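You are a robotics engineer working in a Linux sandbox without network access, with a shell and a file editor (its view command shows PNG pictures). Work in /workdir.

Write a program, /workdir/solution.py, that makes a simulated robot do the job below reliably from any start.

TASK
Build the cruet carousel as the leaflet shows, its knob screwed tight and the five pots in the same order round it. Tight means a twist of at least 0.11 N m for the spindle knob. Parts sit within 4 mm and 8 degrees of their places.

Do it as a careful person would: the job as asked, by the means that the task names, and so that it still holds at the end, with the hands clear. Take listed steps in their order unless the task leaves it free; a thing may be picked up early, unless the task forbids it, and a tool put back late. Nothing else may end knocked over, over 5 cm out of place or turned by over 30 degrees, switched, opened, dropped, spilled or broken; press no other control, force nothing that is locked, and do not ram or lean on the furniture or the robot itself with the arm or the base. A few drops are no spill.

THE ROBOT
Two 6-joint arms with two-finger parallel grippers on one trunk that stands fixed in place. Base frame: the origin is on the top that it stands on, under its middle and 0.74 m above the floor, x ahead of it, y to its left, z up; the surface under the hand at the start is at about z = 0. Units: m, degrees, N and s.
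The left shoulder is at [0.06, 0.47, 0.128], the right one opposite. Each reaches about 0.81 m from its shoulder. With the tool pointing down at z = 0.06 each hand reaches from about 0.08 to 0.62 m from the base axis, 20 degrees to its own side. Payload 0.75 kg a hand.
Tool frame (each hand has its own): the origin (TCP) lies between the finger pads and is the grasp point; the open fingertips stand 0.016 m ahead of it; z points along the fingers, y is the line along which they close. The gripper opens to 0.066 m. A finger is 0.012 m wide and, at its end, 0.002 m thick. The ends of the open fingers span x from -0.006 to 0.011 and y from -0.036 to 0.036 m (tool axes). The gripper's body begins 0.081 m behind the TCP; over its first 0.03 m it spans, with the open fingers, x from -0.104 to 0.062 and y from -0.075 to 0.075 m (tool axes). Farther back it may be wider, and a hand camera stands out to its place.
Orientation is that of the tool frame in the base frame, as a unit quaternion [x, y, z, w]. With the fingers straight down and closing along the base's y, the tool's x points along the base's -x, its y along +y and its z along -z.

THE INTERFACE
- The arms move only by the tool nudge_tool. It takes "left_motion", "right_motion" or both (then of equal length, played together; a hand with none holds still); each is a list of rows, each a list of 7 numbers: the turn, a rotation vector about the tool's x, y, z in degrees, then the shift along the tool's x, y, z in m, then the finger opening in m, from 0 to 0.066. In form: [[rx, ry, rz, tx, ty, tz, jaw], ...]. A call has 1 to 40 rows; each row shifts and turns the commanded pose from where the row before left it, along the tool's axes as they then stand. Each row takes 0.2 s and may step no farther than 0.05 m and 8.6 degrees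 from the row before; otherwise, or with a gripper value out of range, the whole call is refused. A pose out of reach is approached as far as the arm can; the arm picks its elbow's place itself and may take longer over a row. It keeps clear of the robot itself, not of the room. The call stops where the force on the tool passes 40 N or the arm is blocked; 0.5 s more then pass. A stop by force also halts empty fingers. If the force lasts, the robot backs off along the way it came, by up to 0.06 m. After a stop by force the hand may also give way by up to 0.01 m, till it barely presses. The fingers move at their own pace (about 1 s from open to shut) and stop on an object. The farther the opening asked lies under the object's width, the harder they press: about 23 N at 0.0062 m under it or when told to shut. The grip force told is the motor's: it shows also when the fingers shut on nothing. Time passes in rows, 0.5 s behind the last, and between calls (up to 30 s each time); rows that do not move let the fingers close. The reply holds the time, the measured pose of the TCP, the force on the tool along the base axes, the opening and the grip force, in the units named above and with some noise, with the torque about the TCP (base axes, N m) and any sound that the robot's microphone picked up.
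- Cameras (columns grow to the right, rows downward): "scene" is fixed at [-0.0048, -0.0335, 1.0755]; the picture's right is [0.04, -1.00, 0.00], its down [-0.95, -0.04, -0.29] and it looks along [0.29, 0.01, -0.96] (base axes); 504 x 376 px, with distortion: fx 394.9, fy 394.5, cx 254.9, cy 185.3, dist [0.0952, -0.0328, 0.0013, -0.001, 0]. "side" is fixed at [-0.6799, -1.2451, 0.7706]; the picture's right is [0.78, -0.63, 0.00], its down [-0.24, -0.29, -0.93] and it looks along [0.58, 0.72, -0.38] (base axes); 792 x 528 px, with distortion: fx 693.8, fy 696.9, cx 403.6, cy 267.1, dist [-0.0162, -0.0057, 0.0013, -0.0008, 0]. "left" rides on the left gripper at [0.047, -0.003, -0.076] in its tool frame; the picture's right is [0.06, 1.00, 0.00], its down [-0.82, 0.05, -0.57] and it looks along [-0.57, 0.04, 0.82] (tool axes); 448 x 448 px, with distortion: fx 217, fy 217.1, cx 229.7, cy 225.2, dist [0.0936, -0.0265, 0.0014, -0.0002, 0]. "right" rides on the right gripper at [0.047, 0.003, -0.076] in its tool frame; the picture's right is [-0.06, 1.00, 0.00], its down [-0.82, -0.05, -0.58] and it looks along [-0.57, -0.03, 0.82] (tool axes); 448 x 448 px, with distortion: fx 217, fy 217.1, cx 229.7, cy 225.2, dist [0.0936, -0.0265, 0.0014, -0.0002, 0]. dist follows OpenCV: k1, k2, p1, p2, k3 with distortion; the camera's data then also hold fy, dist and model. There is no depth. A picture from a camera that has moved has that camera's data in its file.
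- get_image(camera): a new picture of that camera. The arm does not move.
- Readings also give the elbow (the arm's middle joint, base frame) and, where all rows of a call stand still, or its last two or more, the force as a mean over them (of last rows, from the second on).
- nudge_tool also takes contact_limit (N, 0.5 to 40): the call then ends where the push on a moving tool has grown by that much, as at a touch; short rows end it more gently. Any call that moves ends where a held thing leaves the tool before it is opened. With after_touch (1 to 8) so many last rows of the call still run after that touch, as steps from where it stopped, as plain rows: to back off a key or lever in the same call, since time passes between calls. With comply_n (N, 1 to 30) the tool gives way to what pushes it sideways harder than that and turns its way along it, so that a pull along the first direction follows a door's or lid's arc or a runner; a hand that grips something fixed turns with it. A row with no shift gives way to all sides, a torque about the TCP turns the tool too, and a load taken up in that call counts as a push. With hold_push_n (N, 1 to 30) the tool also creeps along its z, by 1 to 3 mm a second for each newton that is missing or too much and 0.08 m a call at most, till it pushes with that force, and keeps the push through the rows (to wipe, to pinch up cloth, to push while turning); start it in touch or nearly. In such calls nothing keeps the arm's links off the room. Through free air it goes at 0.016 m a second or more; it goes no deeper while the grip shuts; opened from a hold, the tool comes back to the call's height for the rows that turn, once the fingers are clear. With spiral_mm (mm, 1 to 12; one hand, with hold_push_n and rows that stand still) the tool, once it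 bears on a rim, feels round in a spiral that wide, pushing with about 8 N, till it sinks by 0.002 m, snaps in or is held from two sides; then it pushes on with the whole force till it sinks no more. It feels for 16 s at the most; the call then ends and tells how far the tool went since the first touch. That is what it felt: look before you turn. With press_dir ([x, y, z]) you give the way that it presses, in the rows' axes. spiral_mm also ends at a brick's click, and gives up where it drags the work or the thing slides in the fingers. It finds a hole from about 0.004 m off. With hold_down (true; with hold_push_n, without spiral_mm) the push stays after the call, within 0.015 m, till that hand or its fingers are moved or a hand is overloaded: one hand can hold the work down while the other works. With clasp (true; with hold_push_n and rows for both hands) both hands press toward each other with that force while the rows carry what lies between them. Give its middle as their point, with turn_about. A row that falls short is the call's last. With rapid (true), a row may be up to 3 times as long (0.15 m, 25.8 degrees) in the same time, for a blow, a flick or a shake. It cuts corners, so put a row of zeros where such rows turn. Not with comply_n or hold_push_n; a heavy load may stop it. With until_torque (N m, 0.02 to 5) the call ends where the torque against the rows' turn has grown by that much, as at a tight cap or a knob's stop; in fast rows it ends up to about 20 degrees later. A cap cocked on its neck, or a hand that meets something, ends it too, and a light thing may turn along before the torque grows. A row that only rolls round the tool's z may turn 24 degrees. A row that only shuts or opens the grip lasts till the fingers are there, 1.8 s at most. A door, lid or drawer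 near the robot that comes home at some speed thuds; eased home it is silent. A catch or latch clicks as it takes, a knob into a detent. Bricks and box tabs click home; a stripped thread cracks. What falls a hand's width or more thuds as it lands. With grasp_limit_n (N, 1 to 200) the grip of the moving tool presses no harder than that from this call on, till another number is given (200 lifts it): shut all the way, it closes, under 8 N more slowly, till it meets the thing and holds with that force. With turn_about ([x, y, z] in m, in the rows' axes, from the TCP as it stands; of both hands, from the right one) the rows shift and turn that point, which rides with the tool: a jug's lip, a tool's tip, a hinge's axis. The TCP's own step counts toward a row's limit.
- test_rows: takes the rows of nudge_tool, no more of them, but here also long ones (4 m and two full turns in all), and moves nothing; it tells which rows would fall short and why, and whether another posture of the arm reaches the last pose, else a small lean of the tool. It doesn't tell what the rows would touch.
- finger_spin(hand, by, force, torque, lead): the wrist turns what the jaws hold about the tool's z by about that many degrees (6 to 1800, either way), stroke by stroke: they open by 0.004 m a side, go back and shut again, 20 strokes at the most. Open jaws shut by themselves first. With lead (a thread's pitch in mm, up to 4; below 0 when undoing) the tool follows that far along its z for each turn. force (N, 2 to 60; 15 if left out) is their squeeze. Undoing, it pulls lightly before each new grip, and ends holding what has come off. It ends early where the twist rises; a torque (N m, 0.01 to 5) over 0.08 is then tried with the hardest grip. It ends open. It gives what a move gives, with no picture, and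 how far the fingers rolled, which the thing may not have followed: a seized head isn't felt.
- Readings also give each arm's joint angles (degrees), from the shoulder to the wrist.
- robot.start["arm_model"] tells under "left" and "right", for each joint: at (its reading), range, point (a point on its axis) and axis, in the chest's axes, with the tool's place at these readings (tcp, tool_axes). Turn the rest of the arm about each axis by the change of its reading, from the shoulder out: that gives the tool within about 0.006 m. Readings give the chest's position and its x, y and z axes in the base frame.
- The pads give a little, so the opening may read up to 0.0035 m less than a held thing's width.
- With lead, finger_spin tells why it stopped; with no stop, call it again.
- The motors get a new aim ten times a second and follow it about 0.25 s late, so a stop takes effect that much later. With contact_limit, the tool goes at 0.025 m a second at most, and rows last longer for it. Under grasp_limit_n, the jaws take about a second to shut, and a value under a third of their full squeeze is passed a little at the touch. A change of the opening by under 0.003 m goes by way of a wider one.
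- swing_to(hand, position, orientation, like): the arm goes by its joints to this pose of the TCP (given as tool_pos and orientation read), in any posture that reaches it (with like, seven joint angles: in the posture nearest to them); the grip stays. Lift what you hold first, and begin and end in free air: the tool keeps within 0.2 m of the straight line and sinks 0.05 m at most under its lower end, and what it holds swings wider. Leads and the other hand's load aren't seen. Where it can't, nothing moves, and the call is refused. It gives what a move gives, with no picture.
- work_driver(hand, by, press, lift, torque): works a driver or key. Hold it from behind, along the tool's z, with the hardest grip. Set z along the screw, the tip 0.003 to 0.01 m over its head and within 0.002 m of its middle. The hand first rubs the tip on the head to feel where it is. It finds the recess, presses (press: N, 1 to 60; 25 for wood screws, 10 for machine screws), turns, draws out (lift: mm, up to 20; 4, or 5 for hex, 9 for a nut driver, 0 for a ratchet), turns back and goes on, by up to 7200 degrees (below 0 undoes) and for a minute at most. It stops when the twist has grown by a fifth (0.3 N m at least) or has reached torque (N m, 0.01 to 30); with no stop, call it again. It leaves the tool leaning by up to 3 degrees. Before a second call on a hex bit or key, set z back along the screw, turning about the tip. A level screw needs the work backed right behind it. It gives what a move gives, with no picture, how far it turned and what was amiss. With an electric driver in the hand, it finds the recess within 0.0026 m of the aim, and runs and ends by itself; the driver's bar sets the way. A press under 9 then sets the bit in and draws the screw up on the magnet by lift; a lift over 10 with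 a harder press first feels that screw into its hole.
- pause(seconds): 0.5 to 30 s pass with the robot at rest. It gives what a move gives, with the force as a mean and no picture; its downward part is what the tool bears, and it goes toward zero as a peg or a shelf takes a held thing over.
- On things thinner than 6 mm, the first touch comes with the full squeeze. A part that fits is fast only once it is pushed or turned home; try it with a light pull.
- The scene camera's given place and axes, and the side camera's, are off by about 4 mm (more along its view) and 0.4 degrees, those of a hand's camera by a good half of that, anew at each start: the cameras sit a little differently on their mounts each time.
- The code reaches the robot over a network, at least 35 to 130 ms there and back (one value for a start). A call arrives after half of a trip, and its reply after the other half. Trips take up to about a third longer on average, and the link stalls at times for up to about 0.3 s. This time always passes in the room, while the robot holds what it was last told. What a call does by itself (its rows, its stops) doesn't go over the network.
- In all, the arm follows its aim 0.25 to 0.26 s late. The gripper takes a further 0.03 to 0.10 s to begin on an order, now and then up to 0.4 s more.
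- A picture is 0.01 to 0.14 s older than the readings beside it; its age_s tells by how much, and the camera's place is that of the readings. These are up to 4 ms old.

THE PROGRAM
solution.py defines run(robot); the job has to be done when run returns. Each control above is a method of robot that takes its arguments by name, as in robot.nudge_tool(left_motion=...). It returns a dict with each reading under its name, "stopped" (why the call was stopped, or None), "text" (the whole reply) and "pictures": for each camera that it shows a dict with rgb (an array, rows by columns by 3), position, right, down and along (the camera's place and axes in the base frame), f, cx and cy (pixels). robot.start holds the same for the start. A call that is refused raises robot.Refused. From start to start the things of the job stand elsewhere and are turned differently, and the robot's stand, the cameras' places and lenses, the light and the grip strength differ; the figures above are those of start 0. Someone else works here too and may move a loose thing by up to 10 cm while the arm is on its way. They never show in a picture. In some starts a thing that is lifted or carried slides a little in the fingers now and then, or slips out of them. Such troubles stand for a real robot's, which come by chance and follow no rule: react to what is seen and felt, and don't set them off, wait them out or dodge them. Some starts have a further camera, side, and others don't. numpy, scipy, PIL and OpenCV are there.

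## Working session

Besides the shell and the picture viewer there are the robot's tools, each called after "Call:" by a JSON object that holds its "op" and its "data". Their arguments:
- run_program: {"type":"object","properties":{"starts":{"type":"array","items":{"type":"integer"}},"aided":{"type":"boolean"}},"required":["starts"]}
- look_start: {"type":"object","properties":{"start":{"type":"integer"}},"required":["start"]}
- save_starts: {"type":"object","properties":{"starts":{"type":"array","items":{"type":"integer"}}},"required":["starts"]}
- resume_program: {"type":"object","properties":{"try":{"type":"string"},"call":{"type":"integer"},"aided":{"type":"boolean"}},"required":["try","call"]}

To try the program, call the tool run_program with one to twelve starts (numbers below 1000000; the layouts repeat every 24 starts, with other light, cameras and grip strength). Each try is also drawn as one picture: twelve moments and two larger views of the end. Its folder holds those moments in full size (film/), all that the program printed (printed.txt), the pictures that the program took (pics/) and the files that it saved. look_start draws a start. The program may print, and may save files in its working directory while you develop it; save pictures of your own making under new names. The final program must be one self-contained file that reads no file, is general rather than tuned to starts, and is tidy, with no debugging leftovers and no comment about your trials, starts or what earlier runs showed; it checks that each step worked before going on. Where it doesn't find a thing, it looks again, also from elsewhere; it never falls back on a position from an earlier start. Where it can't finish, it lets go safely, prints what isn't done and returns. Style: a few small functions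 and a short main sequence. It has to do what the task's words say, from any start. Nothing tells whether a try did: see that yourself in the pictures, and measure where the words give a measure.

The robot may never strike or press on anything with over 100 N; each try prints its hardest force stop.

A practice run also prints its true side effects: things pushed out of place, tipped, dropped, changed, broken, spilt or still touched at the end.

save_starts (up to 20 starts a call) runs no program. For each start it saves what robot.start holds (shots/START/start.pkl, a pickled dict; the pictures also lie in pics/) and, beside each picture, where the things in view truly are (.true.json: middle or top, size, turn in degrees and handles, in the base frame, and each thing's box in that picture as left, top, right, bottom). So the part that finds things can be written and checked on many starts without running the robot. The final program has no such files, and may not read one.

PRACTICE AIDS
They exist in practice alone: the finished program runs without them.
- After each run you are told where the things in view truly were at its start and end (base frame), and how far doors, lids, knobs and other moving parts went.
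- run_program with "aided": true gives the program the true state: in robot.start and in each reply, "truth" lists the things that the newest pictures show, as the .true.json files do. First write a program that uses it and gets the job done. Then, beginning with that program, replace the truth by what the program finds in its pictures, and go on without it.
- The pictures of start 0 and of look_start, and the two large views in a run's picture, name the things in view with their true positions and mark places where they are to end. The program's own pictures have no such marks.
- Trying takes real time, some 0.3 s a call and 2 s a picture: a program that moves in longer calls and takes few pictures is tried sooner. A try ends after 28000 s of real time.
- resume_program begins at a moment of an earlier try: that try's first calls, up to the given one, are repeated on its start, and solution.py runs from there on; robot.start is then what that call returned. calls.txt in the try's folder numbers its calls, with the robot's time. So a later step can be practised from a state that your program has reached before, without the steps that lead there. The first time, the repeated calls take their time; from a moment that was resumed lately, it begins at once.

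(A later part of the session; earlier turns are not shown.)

```bash
cd /workdir && ls && wc -l src/*.py m1.py && cat src/a_geom.py src/b_parts.py
```

```text
devarm.py
dv.py
kin.py
m1.py
m2.py
mock.py
old
pics
rect.py
runs
shots
solution.py
src
start0
t1.py
t2.py
t_plan.py
t_plan2.py
util.py
v
vis0.py
zoom.py
  130 src/a_geom.py
  143 src/b_parts.py
  153 src/c_arm.py
  269 src/d_plan.py
  229 src/e_see.py
  151 src/g_job.py
   37 src/x_log.py
   38 src/y_aided.py
   24 m1.py
 1174 total
"""Builds the cruet carousel: six rollers, the platter, the knob, five pots and the lid.

Poses are 4 x 4 matrices in the base frame, lengths are in m unless a table says mm.
Every part is round; its own z is its axis.
"""
from dataclasses import dataclass, replace
from functools import cached_property
from itertools import product

import cv2
import numpy as np
from scipy.ndimage import gaussian_filter1d, map_coordinates
from scipy.optimize import least_squares
from scipy.spatial.transform import Rotation

MM, DEG = 1e-3, np.pi / 180
X, Y, Z = range(3)
UP = np.array([0.0, 0.0, 1.0])
inv, norm = np.linalg.inv, np.linalg.norm


class Failed(Exception):
    """A step did not work; the text tells why."""


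# ---------------------------------------------------------------- geometry

def shift(x=0.0, y=0.0, z=0.0):
    x, y, z = np.broadcast_arrays(x, y, z)
    pose = np.tile(np.eye(4), x.shape + (1, 1))
    pose[..., :3, 3] = np.stack([x, y, z], -1)
    return pose


def rot(axis, angle):
    pose = np.tile(np.eye(4), np.shape(angle) + (1, 1))
    i, j = (axis + 1) % 3, (axis + 2) % 3
    pose[..., i, i] = pose[..., j, j] = np.cos(angle)
    pose[..., j, i], pose[..., i, j] = np.sin(angle), -np.sin(angle)
    return pose


def moved(pose, change):
    """The pose turned about its own origin by change[:3] and shifted by change[3:]."""
    change = np.asarray(change, float)
    out = np.array(np.broadcast_to(pose, np.broadcast_shapes(pose.shape, change.shape[:-1] + (4, 4))))
    out[..., :3, :3] = Rotation.from_rotvec(change[..., :3]).as_matrix() @ pose[..., :3, :3]
    out[..., :3, 3] += change[..., 3:]
    return out


def difference(a, b):
    """The change that moves pose b to pose a."""
    turn = Rotation.from_matrix(a[..., :3, :3] @ b[..., :3, :3].swapaxes(-1, -2)).as_rotvec()
    return np.concatenate([turn, a[..., :3, 3] - b[..., :3, 3]], -1)


def turn_between(a, b):
    """The least rotation vector that takes direction a to direction b."""
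    axis = np.cross(a, b)
    sine = norm(axis, axis=-1, keepdims=True)
    return axis / np.maximum(sine, 1e-9) * np.arctan2(sine, np.sum(a * b, -1, keepdims=True))


def apply(pose, points):
    return points @ pose[..., :3, :3].swapaxes(-1, -2) + pose[..., None, :3, 3]


def around(count):
    return np.arange(count) * 2 * np.pi / count


def heading(pose, axis=X):
    return np.arctan2(pose[1, axis], pose[0, axis])


def apart(a, b):
    """Level distance between two poses."""
    return norm(a[..., :2, 3] - b[..., :2, 3], axis=-1)


# ---------------------------------------------------------------- the arms' kinematics

SHOULDER = {'left': (0.06, 0.47, 0.128), 'right': (0.06, -0.47, 0.128)}
READING_SIGN = {'left': np.array([-1, 1, 1, -1, 1, -1]), 'right': np.ones(6)}
RISE, CRANK, FOREARM, HAND = 0.3, 0.06, 0.3, 0.2
UPPER_ARM, STRAIGHT = np.hypot(RISE, CRANK), np.arctan2(CRANK, RISE)
JOINT_MIN = np.array([-165, -95, 30, -150, 15, -165]) * DEG
JOINT_MAX = np.array([165, 65, 168, 150, 120, 165]) * DEG
DOWN = rot(Y, np.pi)


def links(side, q):
    """The frames of the upper arm, the forearm and the tool."""
    q = np.moveaxis(q, -1, 0)
    upper = shift(*SHOULDER[side]) @ rot(Z, q[0]) @ rot(Y, q[1])
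    fore = upper @ shift(CRANK, 0, RISE) @ rot(Y, q[2])
    tool = fore @ shift(z=FOREARM) @ rot(Z, q[3]) @ rot(Y, q[4]) @ rot(Z, q[5]) @ shift(z=HAND)
    return upper, fore, tool


def tool_at(side, q):
    return links(side, q)[2]


def joints_for(side, tool, stretch=False):
    """Joint angles for tool poses, NaN where out of reach; with stretch, as far as the arm goes."""
    wrist = tool[..., :3, 3] - HAND * tool[..., :3, Z] - SHOULDER[side]
    cosine = (np.sum(wrist ** 2, -1) - UPPER_ARM ** 2 - FOREARM ** 2) / (2 * UPPER_ARM * FOREARM)
    bend = np.arccos(np.clip(cosine, -1, np.cos(JOINT_MIN[2] - STRAIGHT + 1e-3) if stretch else 1))
    waist = np.arctan2(wrist[..., Y], wrist[..., X])
    pitch = (np.arctan2(norm(wrist[..., :2], axis=-1), wrist[..., Z])
             - np.arctan2(FOREARM * np.sin(bend), UPPER_ARM + FOREARM * np.cos(bend)))
    m = rot(Y, -pitch - bend) @ rot(Z, -waist) @ tool
    q = np.stack([waist, pitch - STRAIGHT, bend + STRAIGHT, np.arctan2(m[..., 1, 2], m[..., 0, 2]),
                  np.arccos(np.clip(m[..., 2, 2], -1, 1)), np.arctan2(m[..., 2, 1], -m[..., 2, 0])], -1)
    return np.where(in_range(q)[..., None], q, np.nan)


def in_range(q):
    return np.all((q >= JOINT_MIN) & (q <= JOINT_MAX), -1)


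def levers(q):
    """How far the arm reaches out beyond each joint: a measure of the weight that the joint bears."""
    q = np.moveaxis(q, -1, 0)
    hand = HAND * (np.sin(q[1] + q[2]) * np.cos(q[4]) + np.cos(q[1] + q[2]) * np.sin(q[4]) * np.cos(q[3]))
    fore = FOREARM * np.sin(q[1] + q[2]) + 0.4 * hand
    sideways = HAND * np.sin(q[1] + q[2]) * np.sin(q[4]) * np.sin(q[3])
    return np.stack([0 * hand, UPPER_ARM * np.sin(q[1] + STRAIGHT) + 0.6 * fore, fore, -sideways, hand, 0 * hand], -1)


# ---------------------------------------------------------------- the things (sizes in mm)

def drum(radius, low, high, x=0, y=0):
    """A solid: its pose and its half length, half width, corner radius and half height."""
    return shift(x * MM, y * MM, (low + high) / 2 * MM), np.array([0, 0, radius, (high - low) / 2]) * MM


def block(length, width, low, high, x=0, y=0):
    return (shift(x * MM, y * MM, (low + high) / 2 * MM),
            np.array([length / 2, width / 2, 0, (high - low) / 2]) * MM)


def placed(pose, solids):
    return [(pose @ own, size) for own, size in solids]


FORK_RADIUS, AXLE_HEIGHT, RING_RADIUS, PLATTER_HEIGHT, SHOULDER_HEIGHT = 74.35, 31.7, 75.0, 43.7, 92.0
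CRADLES = [(x, y + side) for x in (-45, -115) for y in (-80, 0, 80) for side in (-10, 10)]
TRAY = [block(330, 280, -20, 5), block(330, 6, 0, 12, 0, 137), block(330, 6, 0, 12, 0, -137),
        block(6, 280, 0, 12, 162, 0), block(6, 280, 0, 12, -162, 0)]
CRUET = [drum(23, 0, 60), drum(18, 60, 68), drum(14, 68, 86), drum(25, 77, 86)]
SHAKER = [drum(23, 0, 53), drum(20, 53, 64)]
SOLIDS = {
    'base': [drum(100, -20, 17.6), drum(6, 0, 102)] + [
        solid for angle in around(6) for solid in placed(rot(Z, angle), [block(25.5, 14.6, 0, 39.2, FORK_RADIUS)])],
    'roller': [drum(12, -5.5, 5.5), drum(2.5, -15, 15)],
    'platter': [drum(110, 0, 14), drum(16, 0, 46)],
    'knob': [drum(11, 0, 14), drum(15, 14, 28)],
    'vinegar': CRUET, 'soy': CRUET, 'pepper': SHAKER, 'salt': SHAKER,
    'chilli': [drum(23, 0, 46)],
    'lid': [drum(23.5, 0, 12), drum(7.5, 12, 28)],
    'roller tray': TRAY + [block(14.6, 5.4, 0, 26, x, y) for x, y in CRADLES],
    'platter tray': TRAY,
    'leaflet': placed(rot(Y, 25 * DEG), [block(200, 420, -30, 310, 100)]),
}
POLE = drum(50, 0, 40, -5), drum(36, 0, 130, -5), *placed(shift(-0.01, 0, 0.12) @ rot(Y, -19 * DEG), [drum(24, 0, 700)])
MOUNTS = [solid for x, y, _ in SHOULDER.values()
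          for solid in placed(shift(x, y), [drum(104, -20, 22), drum(68, 0, 165), block(140, 130, 0, 80, -130)])]
POTS = ('vinegar', 'soy', 'salt', 'pepper', 'chilli')      # clockwise from above, as in the leaflet
WEIGHT = {'platter': 1.5, **dict.fromkeys(POTS, 0.6)}       # roughly, against one another
WHEEL_TURNS = (90, 80, 100, 70, 110, 60, 120)
LEANS = (0, 10, -10, 20, -20, 30, -30, 45, -45)

# Where a part is gripped: height on its axis, width there, how far ahead of the TCP that point lies,
# the opening before the grip, and the angles between the fingers and the part's axis.
GRIPS = {
    'roller': (0, 24, 8, 38, WHEEL_TURNS),
    'platter': (32, 32, 2, 60, (0, 10, 20, 30)),
    'knob': (21, 30, 6, 50, (0,)),
    'vinegar': (43, 46, 2, 66, LEANS), 'soy': (43, 46, 2, 66, LEANS),
    'salt': (40, 46, 2, 66, LEANS), 'pepper': (40, 46, 2, 66, LEANS),
    'chilli': (34, 46, 5, 66, LEANS),
    'lid': (23, 15, 9, 40, LEANS[:7]),
}


@dataclass(eq=False)
class Thing:
    kind: str
    pose: np.ndarray
    fitted: bool = False

    @property
    def solids(self):
        return placed(self.pose, SOLIDS[self.kind])


@dataclass(eq=False)
class Grip:
    """The tool's pose in the part's frame, the part's width there and the opening to come with."""
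    pose: np.ndarray
    width: float
    opening: float
    cost: float
    drop: float = 0.0       # how far above its seat the part has to be let go


def grips_of(kind):
    height, width, depth, opening, angles = GRIPS[kind]
    pads = shift(-3 * MM, 0, -depth * MM)
    grips = [Grip(shift(z=height * MM) @ rot(Y, -angle * DEG) @ DOWN @ pads, width * MM, opening * MM,
                  abs(angle - angles[0]) / 20) for angle in angles]
    if kind == 'roller':    # in a tight place: by the wheel's faces, the fingertips just above the axle
        grips.append(Grip(rot(X, np.pi / 2) @ shift(-5.5 * MM, 0, -19 * MM), 11 * MM, 22 * MM, 4.0, 6 * MM))
    return grips


def surface_points(solids):
    """Points on the rims and the underside of round solids."""
    points = []
    for pose, (_, _, radius, half) in solids:
        for r, z in product(np.arange(radius, 0, -0.015), np.linspace(-half, half, 2 + int(half / 0.015))):
            angles = around(max(8, int(r * 2 * np.pi / 0.012)))
            points.append(apply(pose, np.stack([r * np.cos(angles), r * np.sin(angles), z + 0 * angles], 1)))
    return np.vstack(points)


# The robot as balls (x, y, z, radius): a finger from its inner face, the hand in the tool's frame, the links.
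FINGER = np.array([(x, r, z, r) for z, r, xs in [
    (14.5, 1.5, (3, 6, 9)), (11, 2, (2, 5.5, 9)), (6.5, 3, (0, 4, 8.5)), (0, 4.5, (-2, 3, 8)), (-9, 6, (-5, 1, 7.5)),
    (-20, 8, (-9, -1, 7)), (-32, 10, (-13, -1, 11)), (-44, 11, (-17, -1, 15)), (-57, 11, (-21, -1, 18))]
    for x in xs]) * MM
BODY = np.array([(x, y, -84, 17) for x in (-14, 14) for y in range(-60, 61, 15)]
                + [(38, 0, -82, 13), (52, 0, -82, 13)]
                + [(x, y, -112, 25) for x in (-45, -68, -92) for y in (-13, 13)]
                + [(-10, 0, z, 42) for z in (-130, -165, -200)]) * MM
UPPER_BALLS = np.array([(0, 0, z, 40) for z in (170, 210, 250, 295)] + [(60, 0, 300, 45)]) * MM
FORE_BALLS = np.array([(0, 0, z, 42) for z in range(50, 300, 45)]) * MM


def robot_balls(side, q, opening, load=np.zeros((0, 3))):
    """Centres and radii of the balls that cover the arm; load holds points in the tool's frame."""
    finger = FINGER + (0, opening / 2, 0, 0)
    hand = np.vstack([finger, finger * (1, -1, 1, 1), BODY, np.c_[load, np.zeros(len(load))]])
    groups = UPPER_BALLS, FORE_BALLS, hand
    centres = [apply(frame, balls[:, :3]) for frame, balls in zip(links(side, q), groups)]
    return np.concatenate(centres, -2), np.vstack(groups)[:, 3]


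def distance(solid, points):
    """How far the points lie outside the solid (below 0: inside)."""
    pose, (length, width, radius, height) = solid
    x, y, z = np.moveaxis(np.abs((points - pose[:3, 3]) @ pose[:3, :3]) - (length, width, height), -1, 0)
    flat = np.hypot(np.maximum(x, 0), np.maximum(y, 0)) + np.minimum(np.maximum(x, y), 0) - radius
    return np.hypot(np.maximum(flat, 0), np.maximum(z, 0)) + np.minimum(np.maximum(flat, z), 0)


def clearance(centres, radii, solids, enough=0.025):
    """The least gap between the solids and each set of balls, up to the given gap."""
    order = np.resize(np.arange(len(radii)), (-(-len(radii) // 9), 9))       # boxes of nine balls are tested first
    centres, radii = centres[:, order], radii[order]
    low, high = (centres - radii[..., None]).min(2) - enough, (centres + radii[..., None]).max(2) + enough
    lowest, highest, gap = low.min((0, 1)), high.max((0, 1)), np.full(low.shape[:2], enough)
    for pose, size in solids:
        extent = np.abs(pose[:3, :3]) @ (size[0] + size[2], size[1] + size[2], size[3])
        least, most = pose[:3, 3] - extent, pose[:3, 3] + extent
        if np.all(lowest < most) and np.all(highest > least):
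            i, j = np.nonzero(np.all((low < most) & (high > least), 2))
            if len(i):
                gap[i, j] = np.minimum(gap[i, j], (distance((pose, size), centres[i, j]) - radii[j]).min(1))
    return gap.min(1)
```

```bash
cd /workdir && cat src/c_arm.py src/d_plan.py
```

```text
# ---------------------------------------------------------------- moving an arm

# A soft joint comes to rest beside its aim by a + b * lever + way * (c + d * |lever|) + e * lever degrees, where way
# is the sign of its last motion and e stands for the load. These are first guesses; each move refines them.
LAG = np.array([[0, 0, -0.17, 0, 0], [0.45, 2.5, -0.42, -1.7, 0], [0.15, 0, -0.55, 0, 0],
                [0, 0, -0.18, 0, 0], [0.15, 0, -0.25, 0, 0], [0, 0, -0.25, 0, 0]]) * DEG
LAG_DOUBT = np.array([[0.05, 0, 0.08, 0, 0], [0.3, 1.2, 0.2, 0.8, 1.5], [0.3, 1.0, 0.2, 0.5, 1.5],
                      [0.1, 0.5, 0.1, 0, 1.5], [0.15, 1.0, 0.1, 0, 1.5], [0.1, 0, 0.1, 0, 0]]) * DEG
LAG_SCATTER = np.array([0.07, 0.2, 0.3, 0.15, 0.25, 0.2]) * DEG
# What the readings may be off by: six joint angles, the sag of shoulder and elbow, the camera's mount.
ERROR_DOUBT = np.array([2.5 * DEG] * 6 + [1.0 * DEG] * 2 + [0.3 * DEG] * 3 + [2 * MM] * 3)
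WIDE = 0.066
PARKED = np.array([0, -22, 75, 0, 105, 0]) * DEG


def lag_terms(q, way):
    lever = levers(q)
    return np.stack([np.ones_like(lever), lever, way, way * np.abs(lever), lever], -1)


def true_joints(q, errors):
    return q + errors[:6] + levers(q) * np.r_[0, errors[6:8], 0, 0, 0]


class Arm:
    """One arm, with what is known of its readings' errors and of its joints' friction."""

    def __init__(self, robot, side):
        self.robot, self.side = robot, side
        self.errors, self.sightings = np.zeros(len(ERROR_DOUBT)), []
        self.lag, self.lag_doubt = LAG.copy(), LAG_DOUBT[:, None] ** 2 * np.eye(5)
        self.way, self.jaw = np.zeros(6), WIDE
        self.carry(None)
        self.take(robot.start)
        self.lose_aim()
        self.mount = inv(tool_at(side, self.read)) @ camera_pose(robot.start['pictures'][side])

    def take(self, reply):
        """Notes the readings; the rounded joint angles are refined by the tool's position."""
        q = np.array(reply[self.side + '_joint angles'])[[0, 1, 3, 4, 5, 6]] * READING_SIGN[self.side] * DEG
        places = tool_at(self.side, q + np.vstack([np.zeros(6), 1e-5 * np.eye(6)]))[:, :3, 3]
        slope = (places[1:] - places[0]).T / 1e-5
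        miss = reply[self.side + '_tool_pos'] - places[0]
        self.read = q + slope.T @ np.linalg.solve(slope @ slope.T + 0.01 * np.eye(3), miss)
        self.width, self.reply = reply[self.side + '_grip_width'], reply

    @property
    def q(self):
        return true_joints(self.read, self.errors)

    @property
    def tool(self):
        return tool_at(self.side, self.q)

    def lose_aim(self):
        """After a stop the commanded pose is only roughly known."""
        self.aim, self.aim_known = self.read.copy(), False
        self.way, self.turned_at = np.zeros(6), self.read.copy()

    def expected_lag(self, q):
        return np.sum(self.lag * lag_terms(q, self.way), 1)

    def restore_aim(self):
        """In free air: commands the present pose anew, so that rows start from a known pose."""
        if not self.aim_known:
            self.lose_aim()
            self.aim = self.read - self.expected_lag(self.read)
            pose = tool_at(self.side, self.aim)
            self.take(self.robot.swing_to(hand=self.side, position=pose[:3, 3].tolist(),
                                          orientation=Rotation.from_matrix(pose[:3, :3]).as_quat().tolist()))
            self.aim_known = True

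    def nudge(self, rows, **options):
        self.take(self.robot.nudge_tool(**{self.side + '_motion': np.asarray(rows).tolist()}, **options))
        return self.reply

    def aims_along(self, path):
        """The joint aims that carry the soft joints along the path. A joint that hardly moves keeps its present lag."""
        aims, farthest = [], self.read
        surplus = self.read - self.aim - self.expected_lag(self.read)
        for q in 2 * path - self.errors[:6] - true_joints(path - self.errors[:6], self.errors):
            turns = ((q - farthest) * self.way <= 0) & (np.abs(q - farthest) > LAG_SCATTER / 2)
            self.way = np.where(turns, np.sign(q - farthest), self.way)
            self.turned_at = np.where(turns, farthest, self.turned_at)
            farthest = np.where((q - farthest) * self.way > 0, q, farthest)
            surplus = np.where(turns, 0, surplus)
            aims.append(q - self.expected_lag(q) - surplus * np.exp(-np.abs(q - self.read) / (0.6 * DEG)))
        return aims

    def rows_through(self, aims):
        poses = [tool_at(self.side, self.aim)]
        for a, b in zip([self.aim] + aims, aims):
            change = difference(tool_at(self.side, b), poses[-1])
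            count = int(max(norm(change[:3]) / (8.2 * DEG), norm(change[3:]) / 0.047)) + 1
            poses += list(tool_at(self.side, np.linspace(a, b, count + 1)[1:]))
        steps = inv(poses[:-1]) @ poses[1:]
        return np.c_[Rotation.from_matrix(steps[:, :3, :3]).as_rotvec(degrees=True), steps[:, :3, 3],
                     np.full(len(steps), self.jaw)]

    def follow(self, path, touching=False):
        """Moves through the joint angles of the path, one row for each."""
        aims = self.aims_along(np.reshape(path, (-1, 6)))
        rows = self.rows_through(aims)
        for first in range(0, len(rows), 40):
            reply = self.nudge(rows[first:first + 40])
            if reply['stopped'] or 'out of reach' in reply['text']:
                self.lose_aim()
                raise Failed(f"the {self.side} arm was stopped: {reply['stopped'] or 'out of reach'}")
        self.aim = aims[-1]
        if self.aim_known and not touching:
            self.learn_lag()

    def learn_lag(self):
        """One Kalman step for the lag of each joint that has run some way."""
        terms, misses = lag_terms(self.read, self.way), self.read - self.aim - self.expected_lag(self.read)
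        for j in np.flatnonzero((self.read - self.turned_at) * self.way > 0.7 * DEG):
            doubt = self.lag_doubt[j] + np.diag(LAG_DOUBT[j] ** 2) / 200
            gain = doubt @ terms[j] / (terms[j] @ doubt @ terms[j] + LAG_SCATTER[j] ** 2)
            self.lag[j] += gain * misses[j]
            self.lag_doubt[j] = doubt - np.outer(gain, terms[j] @ doubt)

    def carry(self, thing, in_hand=None):
        """Notes a new load, or none; its share of the lag is learnt afresh."""
        self.held, self.in_hand = thing, in_hand
        self.lag[:, 4] = self.lag_doubt[:, 4] = self.lag_doubt[:, :, 4] = 0
        if thing:
            self.lag_doubt[:, 4, 4] = (LAG_DOUBT[:, 4] * WEIGHT.get(thing.kind, 0)) ** 2

    def set_jaw(self, opening):
        self.jaw = opening
        self.nudge([[0] * 6 + [opening]])

    def line(self, goal, step=0.012):
        """Joint angles along the straight way from here to the goal pose, ending gently."""
        change = difference(goal, self.tool)
        count = int(max(norm(change[3:]), 0.1 * norm(change[:3])) / step) + 2
        share = 1 - np.linspace(1, 0, count + 1)[1:, None] ** 1.5
        path = joints_for(self.side, moved(self.tool, share * change), stretch=True)
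        if np.isnan(path).any():
            raise Failed(f'the {self.side} arm does not reach')
        return path

    def trim(self, goal, within):
        """Takes out what is left of the level offset from the goal, by the waist and the wrist alone."""
        light = np.eye(6)[[0, 3, 4]]
        for _ in range(5):
            miss = (goal - self.tool)[:2, 3]
            if norm(miss) < within:
                break
            slope = (tool_at(self.side, self.q + 1e-5 * light) - self.tool)[:, :2, 3].T / 1e-5
            self.follow(self.q + 0.8 * np.linalg.pinv(slope) @ miss @ light, touching=True)


# ---------------------------------------------------------------- planning

JOINT_PACE = np.array([0.5, 0.5, 0.35, 0.2, 0.25, 0.12])       # rough tool travel for a radian of each joint


@dataclass(eq=False)
class Seat:
    """A place for a part, in the frame of the thing that holds it (None: the table)."""
    holder: Thing
    local: np.ndarray
    cost: float = 0.0

    @property
    def pose(self):
        return self.holder.pose @ self.local if self.holder else self.local


@dataclass(eq=False)
class Choice:
    """One way to take a part to a seat; pick is the tool's pose at the part."""
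    arm: Arm
    grip: Grip
    pick: np.ndarray
    seat: Seat
    cost: float


class World:
    """The arms and the things, as last seen."""

    def __init__(self, robot):
        self.robot, self.things = robot, []
        self.arms = [Arm(robot, side) for side in SHOULDER]
        self.chance = np.random.default_rng(0)

    def all(self, *kinds):
        return [thing for thing in self.things if thing.kind in kinds]

    def one(self, kind):
        if not self.all(kind):
            raise Failed(f'the {kind} was not found')
        return self.all(kind)[0]

    def other(self, arm):
        return self.arms[arm is self.arms[0]]

    def solids(self, *but):
        """What stands in the way. The walls are taken to stand close behind the outermost things."""
        held = [arm.held for arm in self.arms]
        far, left = np.max([(0.61, 0.52)] + [thing.pose[:2, 3] for thing in self.all(*GRIPS)], 0) / MM
        room = [block(4000, 4000, -100, 0), block(200, 4000, 0, 2000, far + 170), block(4000, 200, 0, 2000, 0, left + 190)]
        return room + list(POLE) + MOUNTS + [solid for thing in self.things
                                             if thing not in but and thing not in held for solid in thing.solids]

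    def gaps(self, arm, q, opening, load=np.zeros((0, 3)), but=()):
        """The arm's clearance in each posture; far below 0 for those out of reach."""
        gap, good = np.full(len(q), -1.0), in_range(q)
        if good.any():
            gap[good] = clearance(*robot_balls(arm.side, q[good], opening, load), self.solids(*but))
        return gap


def strain(q):
    """A cost for postures near the end of a joint's range."""
    slack = np.minimum(q - JOINT_MIN, JOINT_MAX - q) / DEG
    return np.nan_to_num(np.sum(np.clip(1 - slack / 20, 0, 1) ** 2, -1) * 2, nan=np.inf)


def travel_between(a, b):
    return norm((a - b) * JOINT_PACE, axis=-1)


def legs_through(arm, waypoints):
    """Dense joint angles through the waypoints. A held part keeps its axis as level as it is at the ends."""
    legs = [np.linspace(a, b, int(travel_between(a, b) / 0.008) + 2) for a, b in zip(waypoints, waypoints[1:])]
    if arm.held and arm.held.kind != 'roller':
        for i, leg in enumerate(legs):
            tools = tool_at(arm.side, leg)
            axes = (tools @ arm.in_hand)[:, :3, Z]
            if min(axes[0, Z], axes[-1, Z]) > 0.95:
                wanted = np.linspace(axes[0], axes[-1], len(leg))
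                wrists = moved(tools @ shift(z=-HAND), np.c_[turn_between(axes, wanted), np.zeros((len(leg), 3))])
                legs[i] = joints_for(arm.side, wrists @ shift(z=HAND))
    return legs


def is_clear(world, arm, legs, margin, but):
    """Whether the way keeps the margin, which may shrink toward ends that are tight themselves."""
    path = np.vstack(legs)
    steps = travel_between(path[1:], path[:-1])
    if not np.all(steps < 0.04):
        return False
    load = apply(arm.in_hand, surface_points(SOLIDS[arm.held.kind])) if arm.held else np.zeros((0, 3))
    centres, radii = robot_balls(arm.side, path, max(arm.width, arm.jaw), load)
    gap = clearance(centres, radii, world.solids(*but))
    run = np.r_[0, np.cumsum(steps)]
    needed = np.minimum(min(gap[0], 0.01) + 0.15 * run, min(gap[-1], 0.01) + 0.15 * (run[-1] - run)) - 1.5 * MM
    return np.all(gap >= np.minimum(needed, margin))


def route(world, arm, start, goal, margin=0.02, but=()):
    """Legs from one posture to another: straight, over a raised way, or by a detour."""
    def raised(q, height):
        return joints_for(arm.side, shift(z=height) @ tool_at(arm.side, q), stretch=True)

    heights = (0, 0.03, 0.06, 0.1, 0.15, 0.22)
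    ways = [[raised(q, h) for q, h in zip((start, goal), pair) if h] for pair in sorted(product(heights, heights), key=sum)]
    for _ in range(80):
        a, b = (raised(q, world.chance.choice(heights[1:5])) for q in (start, goal))
        via = a + (b - a) * world.chance.uniform(0.2, 0.8) + world.chance.normal(size=6) * (15, 12, 15, 0, 0, 0) * DEG
        via[4] += np.sum((a + b)[[1, 2, 4]]) / 2 - np.sum(via[[1, 2, 4]])
        if arm.held and in_range(via):
            pose = tool_at(arm.side, via)
            axes = (tool_at(arm.side, np.array([via, b])) @ arm.in_hand)[:, :3, Z]
            via = joints_for(arm.side, moved(pose, np.r_[turn_between(*axes) * (axes[1, Z] > 0.95), 0, 0, 0]), True)
        ways.append([a, via, b])
    for way in ways:
        if not np.isnan(way).any():
            legs = legs_through(arm, [start] + way + [goal])
            if is_clear(world, arm, legs, margin, but):
                return legs
    raise Failed(f'no free way for the {arm.side} arm')


def paced(side, leg, stride):
    """Picks from a dense leg one posture for each row, so that the tool starts and stops gently."""
    tools = tool_at(side, leg)
    change = difference(tools[1:], tools[:-1])
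    run = np.r_[0, np.cumsum(np.maximum(norm(change[:, 3:], axis=1), norm(change[:, :3], axis=1) * stride / (7.5 * DEG)))]
    count = int(np.ceil(run[-1] / stride)) + 1
    strides = np.minimum(1, 0.5 * np.minimum(np.arange(count) + 1, count - np.arange(count)))
    stops = np.cumsum(strides) / strides.sum() * run[-1]
    return np.stack([np.interp(stops, run, angles) for angles in leg.T], 1)


def travel(world, arm, goal, lead_in=np.zeros((0, 6)), but=()):
    """Takes the arm to the goal posture by a free way, after the given first rows."""
    legs = route(world, arm, lead_in[-1] if len(lead_in) else arm.q, goal, but=but)
    if not len(lead_in):
        arm.restore_aim()
    stride = 0.03 if arm.held and arm.held.kind != 'roller' else 0.042
    arm.follow(np.vstack([lead_in] + [paced(arm.side, leg, stride) for leg in legs]))


def make_room(world, arm):
    """Parks the other arm."""
    other = world.other(arm)
    if travel_between(other.q, PARKED) > 0.1:
        travel(world, other, PARKED)


def viewpoint(world, arm, target, range_, near):
    """The free posture nearest to the given one from which the hand's camera has the target in plain view."""
    target = np.asarray(target, float)
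    bearing = np.arctan2(*(target - SHOULDER[arm.side])[[Y, X]])
    lean, roll, far = map(np.array, zip(*product(np.arange(-30, 61, 10), np.arange(-150, 151, 15), (1, 1.15, 1.4))))
    sight = arm.mount[:3, 3] + range_ * far[:, None] * (-np.sin(8 * DEG), 0, np.cos(8 * DEG))
    tools = shift(*target) @ rot(Z, bearing) @ rot(Y, -lean * DEG) @ DOWN @ rot(Z, roll * DEG) @ shift(*-sight.T)
    q = joints_for(arm.side, tools)
    cost = travel_between(q, near) * 10 + strain(q) + np.abs(lean) / 60 + 3 * (far - 1)
    cost += 30 * np.clip(0.115 - tools[:, Z, 3], 0, None)
    best = np.argsort(cost)[:120]
    best = best[world.gaps(arm, q[best], WIDE) > 0.02]
    if not len(best):
        raise Failed(f'the {arm.side} arm has no view of the place')
    return q[best[0]]


# ---------------------------------------------------------------- choosing a grip

HOVER = {'roller': 0.023, 'platter': 0.068, 'knob': 0.015, 'lid': 0.016}
BACK_OFF = 0.055


def hover_height(kind):
    return HOVER.get(kind, 0.018)


def turned_poses(kind, pose):
    """All poses in which the round part looks the same."""
    poses = pose @ rot(Z, around(48 if kind == 'roller' else 24))
    return np.vstack([poses, poses @ DOWN]) if kind == 'roller' else poses


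def stand_costs(world, arm, thing, grip, tools, opening, but):
    """What it costs to have the tool at these poses, to lift it from there and to back off from there."""
    cost, good = np.full(len(tools), np.inf), np.flatnonzero(tools[:, Z, Z] < -0.5)
    q = joints_for(arm.side, tools[good])
    above = joints_for(arm.side, shift(z=hover_height(thing.kind)) @ tools[good])
    good, q, above = (a[in_range(q) & in_range(above)] for a in (good, q, above))
    gap = np.minimum(world.gaps(arm, q, opening, but=but), world.gaps(arm, above, grip.width, but=but))
    for back in (0.3, 0.6, 1):
        behind = joints_for(arm.side, tools[good] @ shift(z=-back * BACK_OFF), stretch=True)
        gap = np.minimum(gap, world.gaps(arm, behind, opening, but=but))
    lean = np.arccos(np.clip(-tools[good, Z, Z], -1, 1))
    tight = np.where(gap > 0.5 * MM, 12 * np.exp(-gap / (2 * MM)) + np.exp(-gap / (8 * MM)), np.inf)
    cost[good] = tight + strain(q) + strain(above) + (lean / (25 * DEG)) ** 2 + 0.2 * np.abs(q[:, 5])
    return cost


def best_put(world, arm, thing, grip, seats, near=None):
    """The cheapest way to hold the gripped thing in one of the seats: cost, seat and the tool's pose."""
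    ends = np.array([turned_poses(thing.kind, seat.pose) for seat in seats])
    tools = shift(z=grip.drop) @ ends.reshape(-1, 4, 4) @ grip.pose
    outward = (ends - world.one('base').pose)[..., :2, 3].reshape(-1, 2)
    camera_outside = np.sum(tools[:, :2, X] * outward, 1).clip(-0.07, 0.07) / 0.07
    holder = [world.one('base')] if thing.kind == 'platter' else []
    cost = (stand_costs(world, arm, thing, grip, tools, grip.width + 0.008, [thing] + holder)
            + np.repeat([seat.cost for seat in seats], ends.shape[1]) + camera_outside)
    if near is not None:
        cost += np.minimum(norm(difference(tools, near)[:, :3], axis=1) / (5 * DEG), 4)
    best = np.argmin(cost)
    return cost[best], seats[best // ends.shape[1]], tools[best]


def choices(world, thing, seats, arms=None):
    """Ways to take the thing to one of the seats, the best first."""
    found, poses = [], turned_poses(thing.kind, thing.pose)
    for arm, grip in product(arms or world.arms, grips_of(thing.kind)):
        picks = poses @ grip.pose
        costs = stand_costs(world, arm, thing, grip, picks, grip.opening, [thing])
        if np.isfinite(costs).any():
            cost, seat, _ = best_put(world, arm, thing, grip, seats)
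            if np.isfinite(cost):
                found.append(Choice(arm, grip, picks[np.argmin(costs)], seat, grip.cost + costs.min() + cost))
    return sorted(found, key=lambda choice: choice.cost)


def free_spots(world, thing, count=4):
    """Seats on the bare table, near its middle and well away from everything else."""
    hub = world.one('base').pose[:3, 3]
    spots = np.array([(x, y, 0.012) for x in np.arange(0.07, 0.52, 0.02) for y in np.arange(-0.2, 0.46, 0.02)])
    room = np.min([distance(solid, spots) for solid in world.solids(thing)[1:]], 0)
    cost = 20 * np.abs(spots[:, Y]) + 8 * spots[:, X] + 100 * np.clip(0.075 - room, 0, None)
    cost[(room < 0.035) | (norm(spots - hub, axis=1) < 0.145)] = np.inf
    seats = []
    while len(seats) < count and np.isfinite(cost).any():
        spot = spots[np.argmin(cost)]
        seats.append(Seat(None, shift(*spot[:2]), cost.min() / 2))
        cost[norm(spots - spot, axis=1) < 0.06] = np.inf
    if thing.kind == 'roller':
        lying = shift(z=12 * MM) @ rot(Z, around(6) / 2) @ rot(Y, np.pi / 2)
        return [Seat(None, seat.local @ pose, seat.cost) for seat in seats for pose in lying]
    return seats


def by_relay(world, thing, seats):
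    """The best first leg of a way that sets the thing down on the table and grips it anew; its cost is that of both."""
    start, found = thing.pose, []
    for spot in free_spots(world, thing, 2 if thing.kind == 'roller' else 4):
        for first in choices(world, thing, [spot])[:1]:
            thing.pose = spot.pose
            for second in choices(world, thing, seats)[:1]:
                first.cost += second.cost
                found.append(first)
            thing.pose = start
    return sorted(found, key=lambda choice: choice.cost)


def fork_seats(base):
    seat = shift(FORK_RADIUS * MM, 0, AXLE_HEIGHT * MM) @ rot(Y, np.pi / 2)
    return [Seat(base, rot(Z, angle) @ seat) for angle in around(6)]


def ring_seats(platter):
    """The five rings, clockwise from above."""
    return [Seat(platter, rot(Z, -angle) @ shift(RING_RADIUS * MM, 0, 8 * MM)) for angle in around(5)]
```

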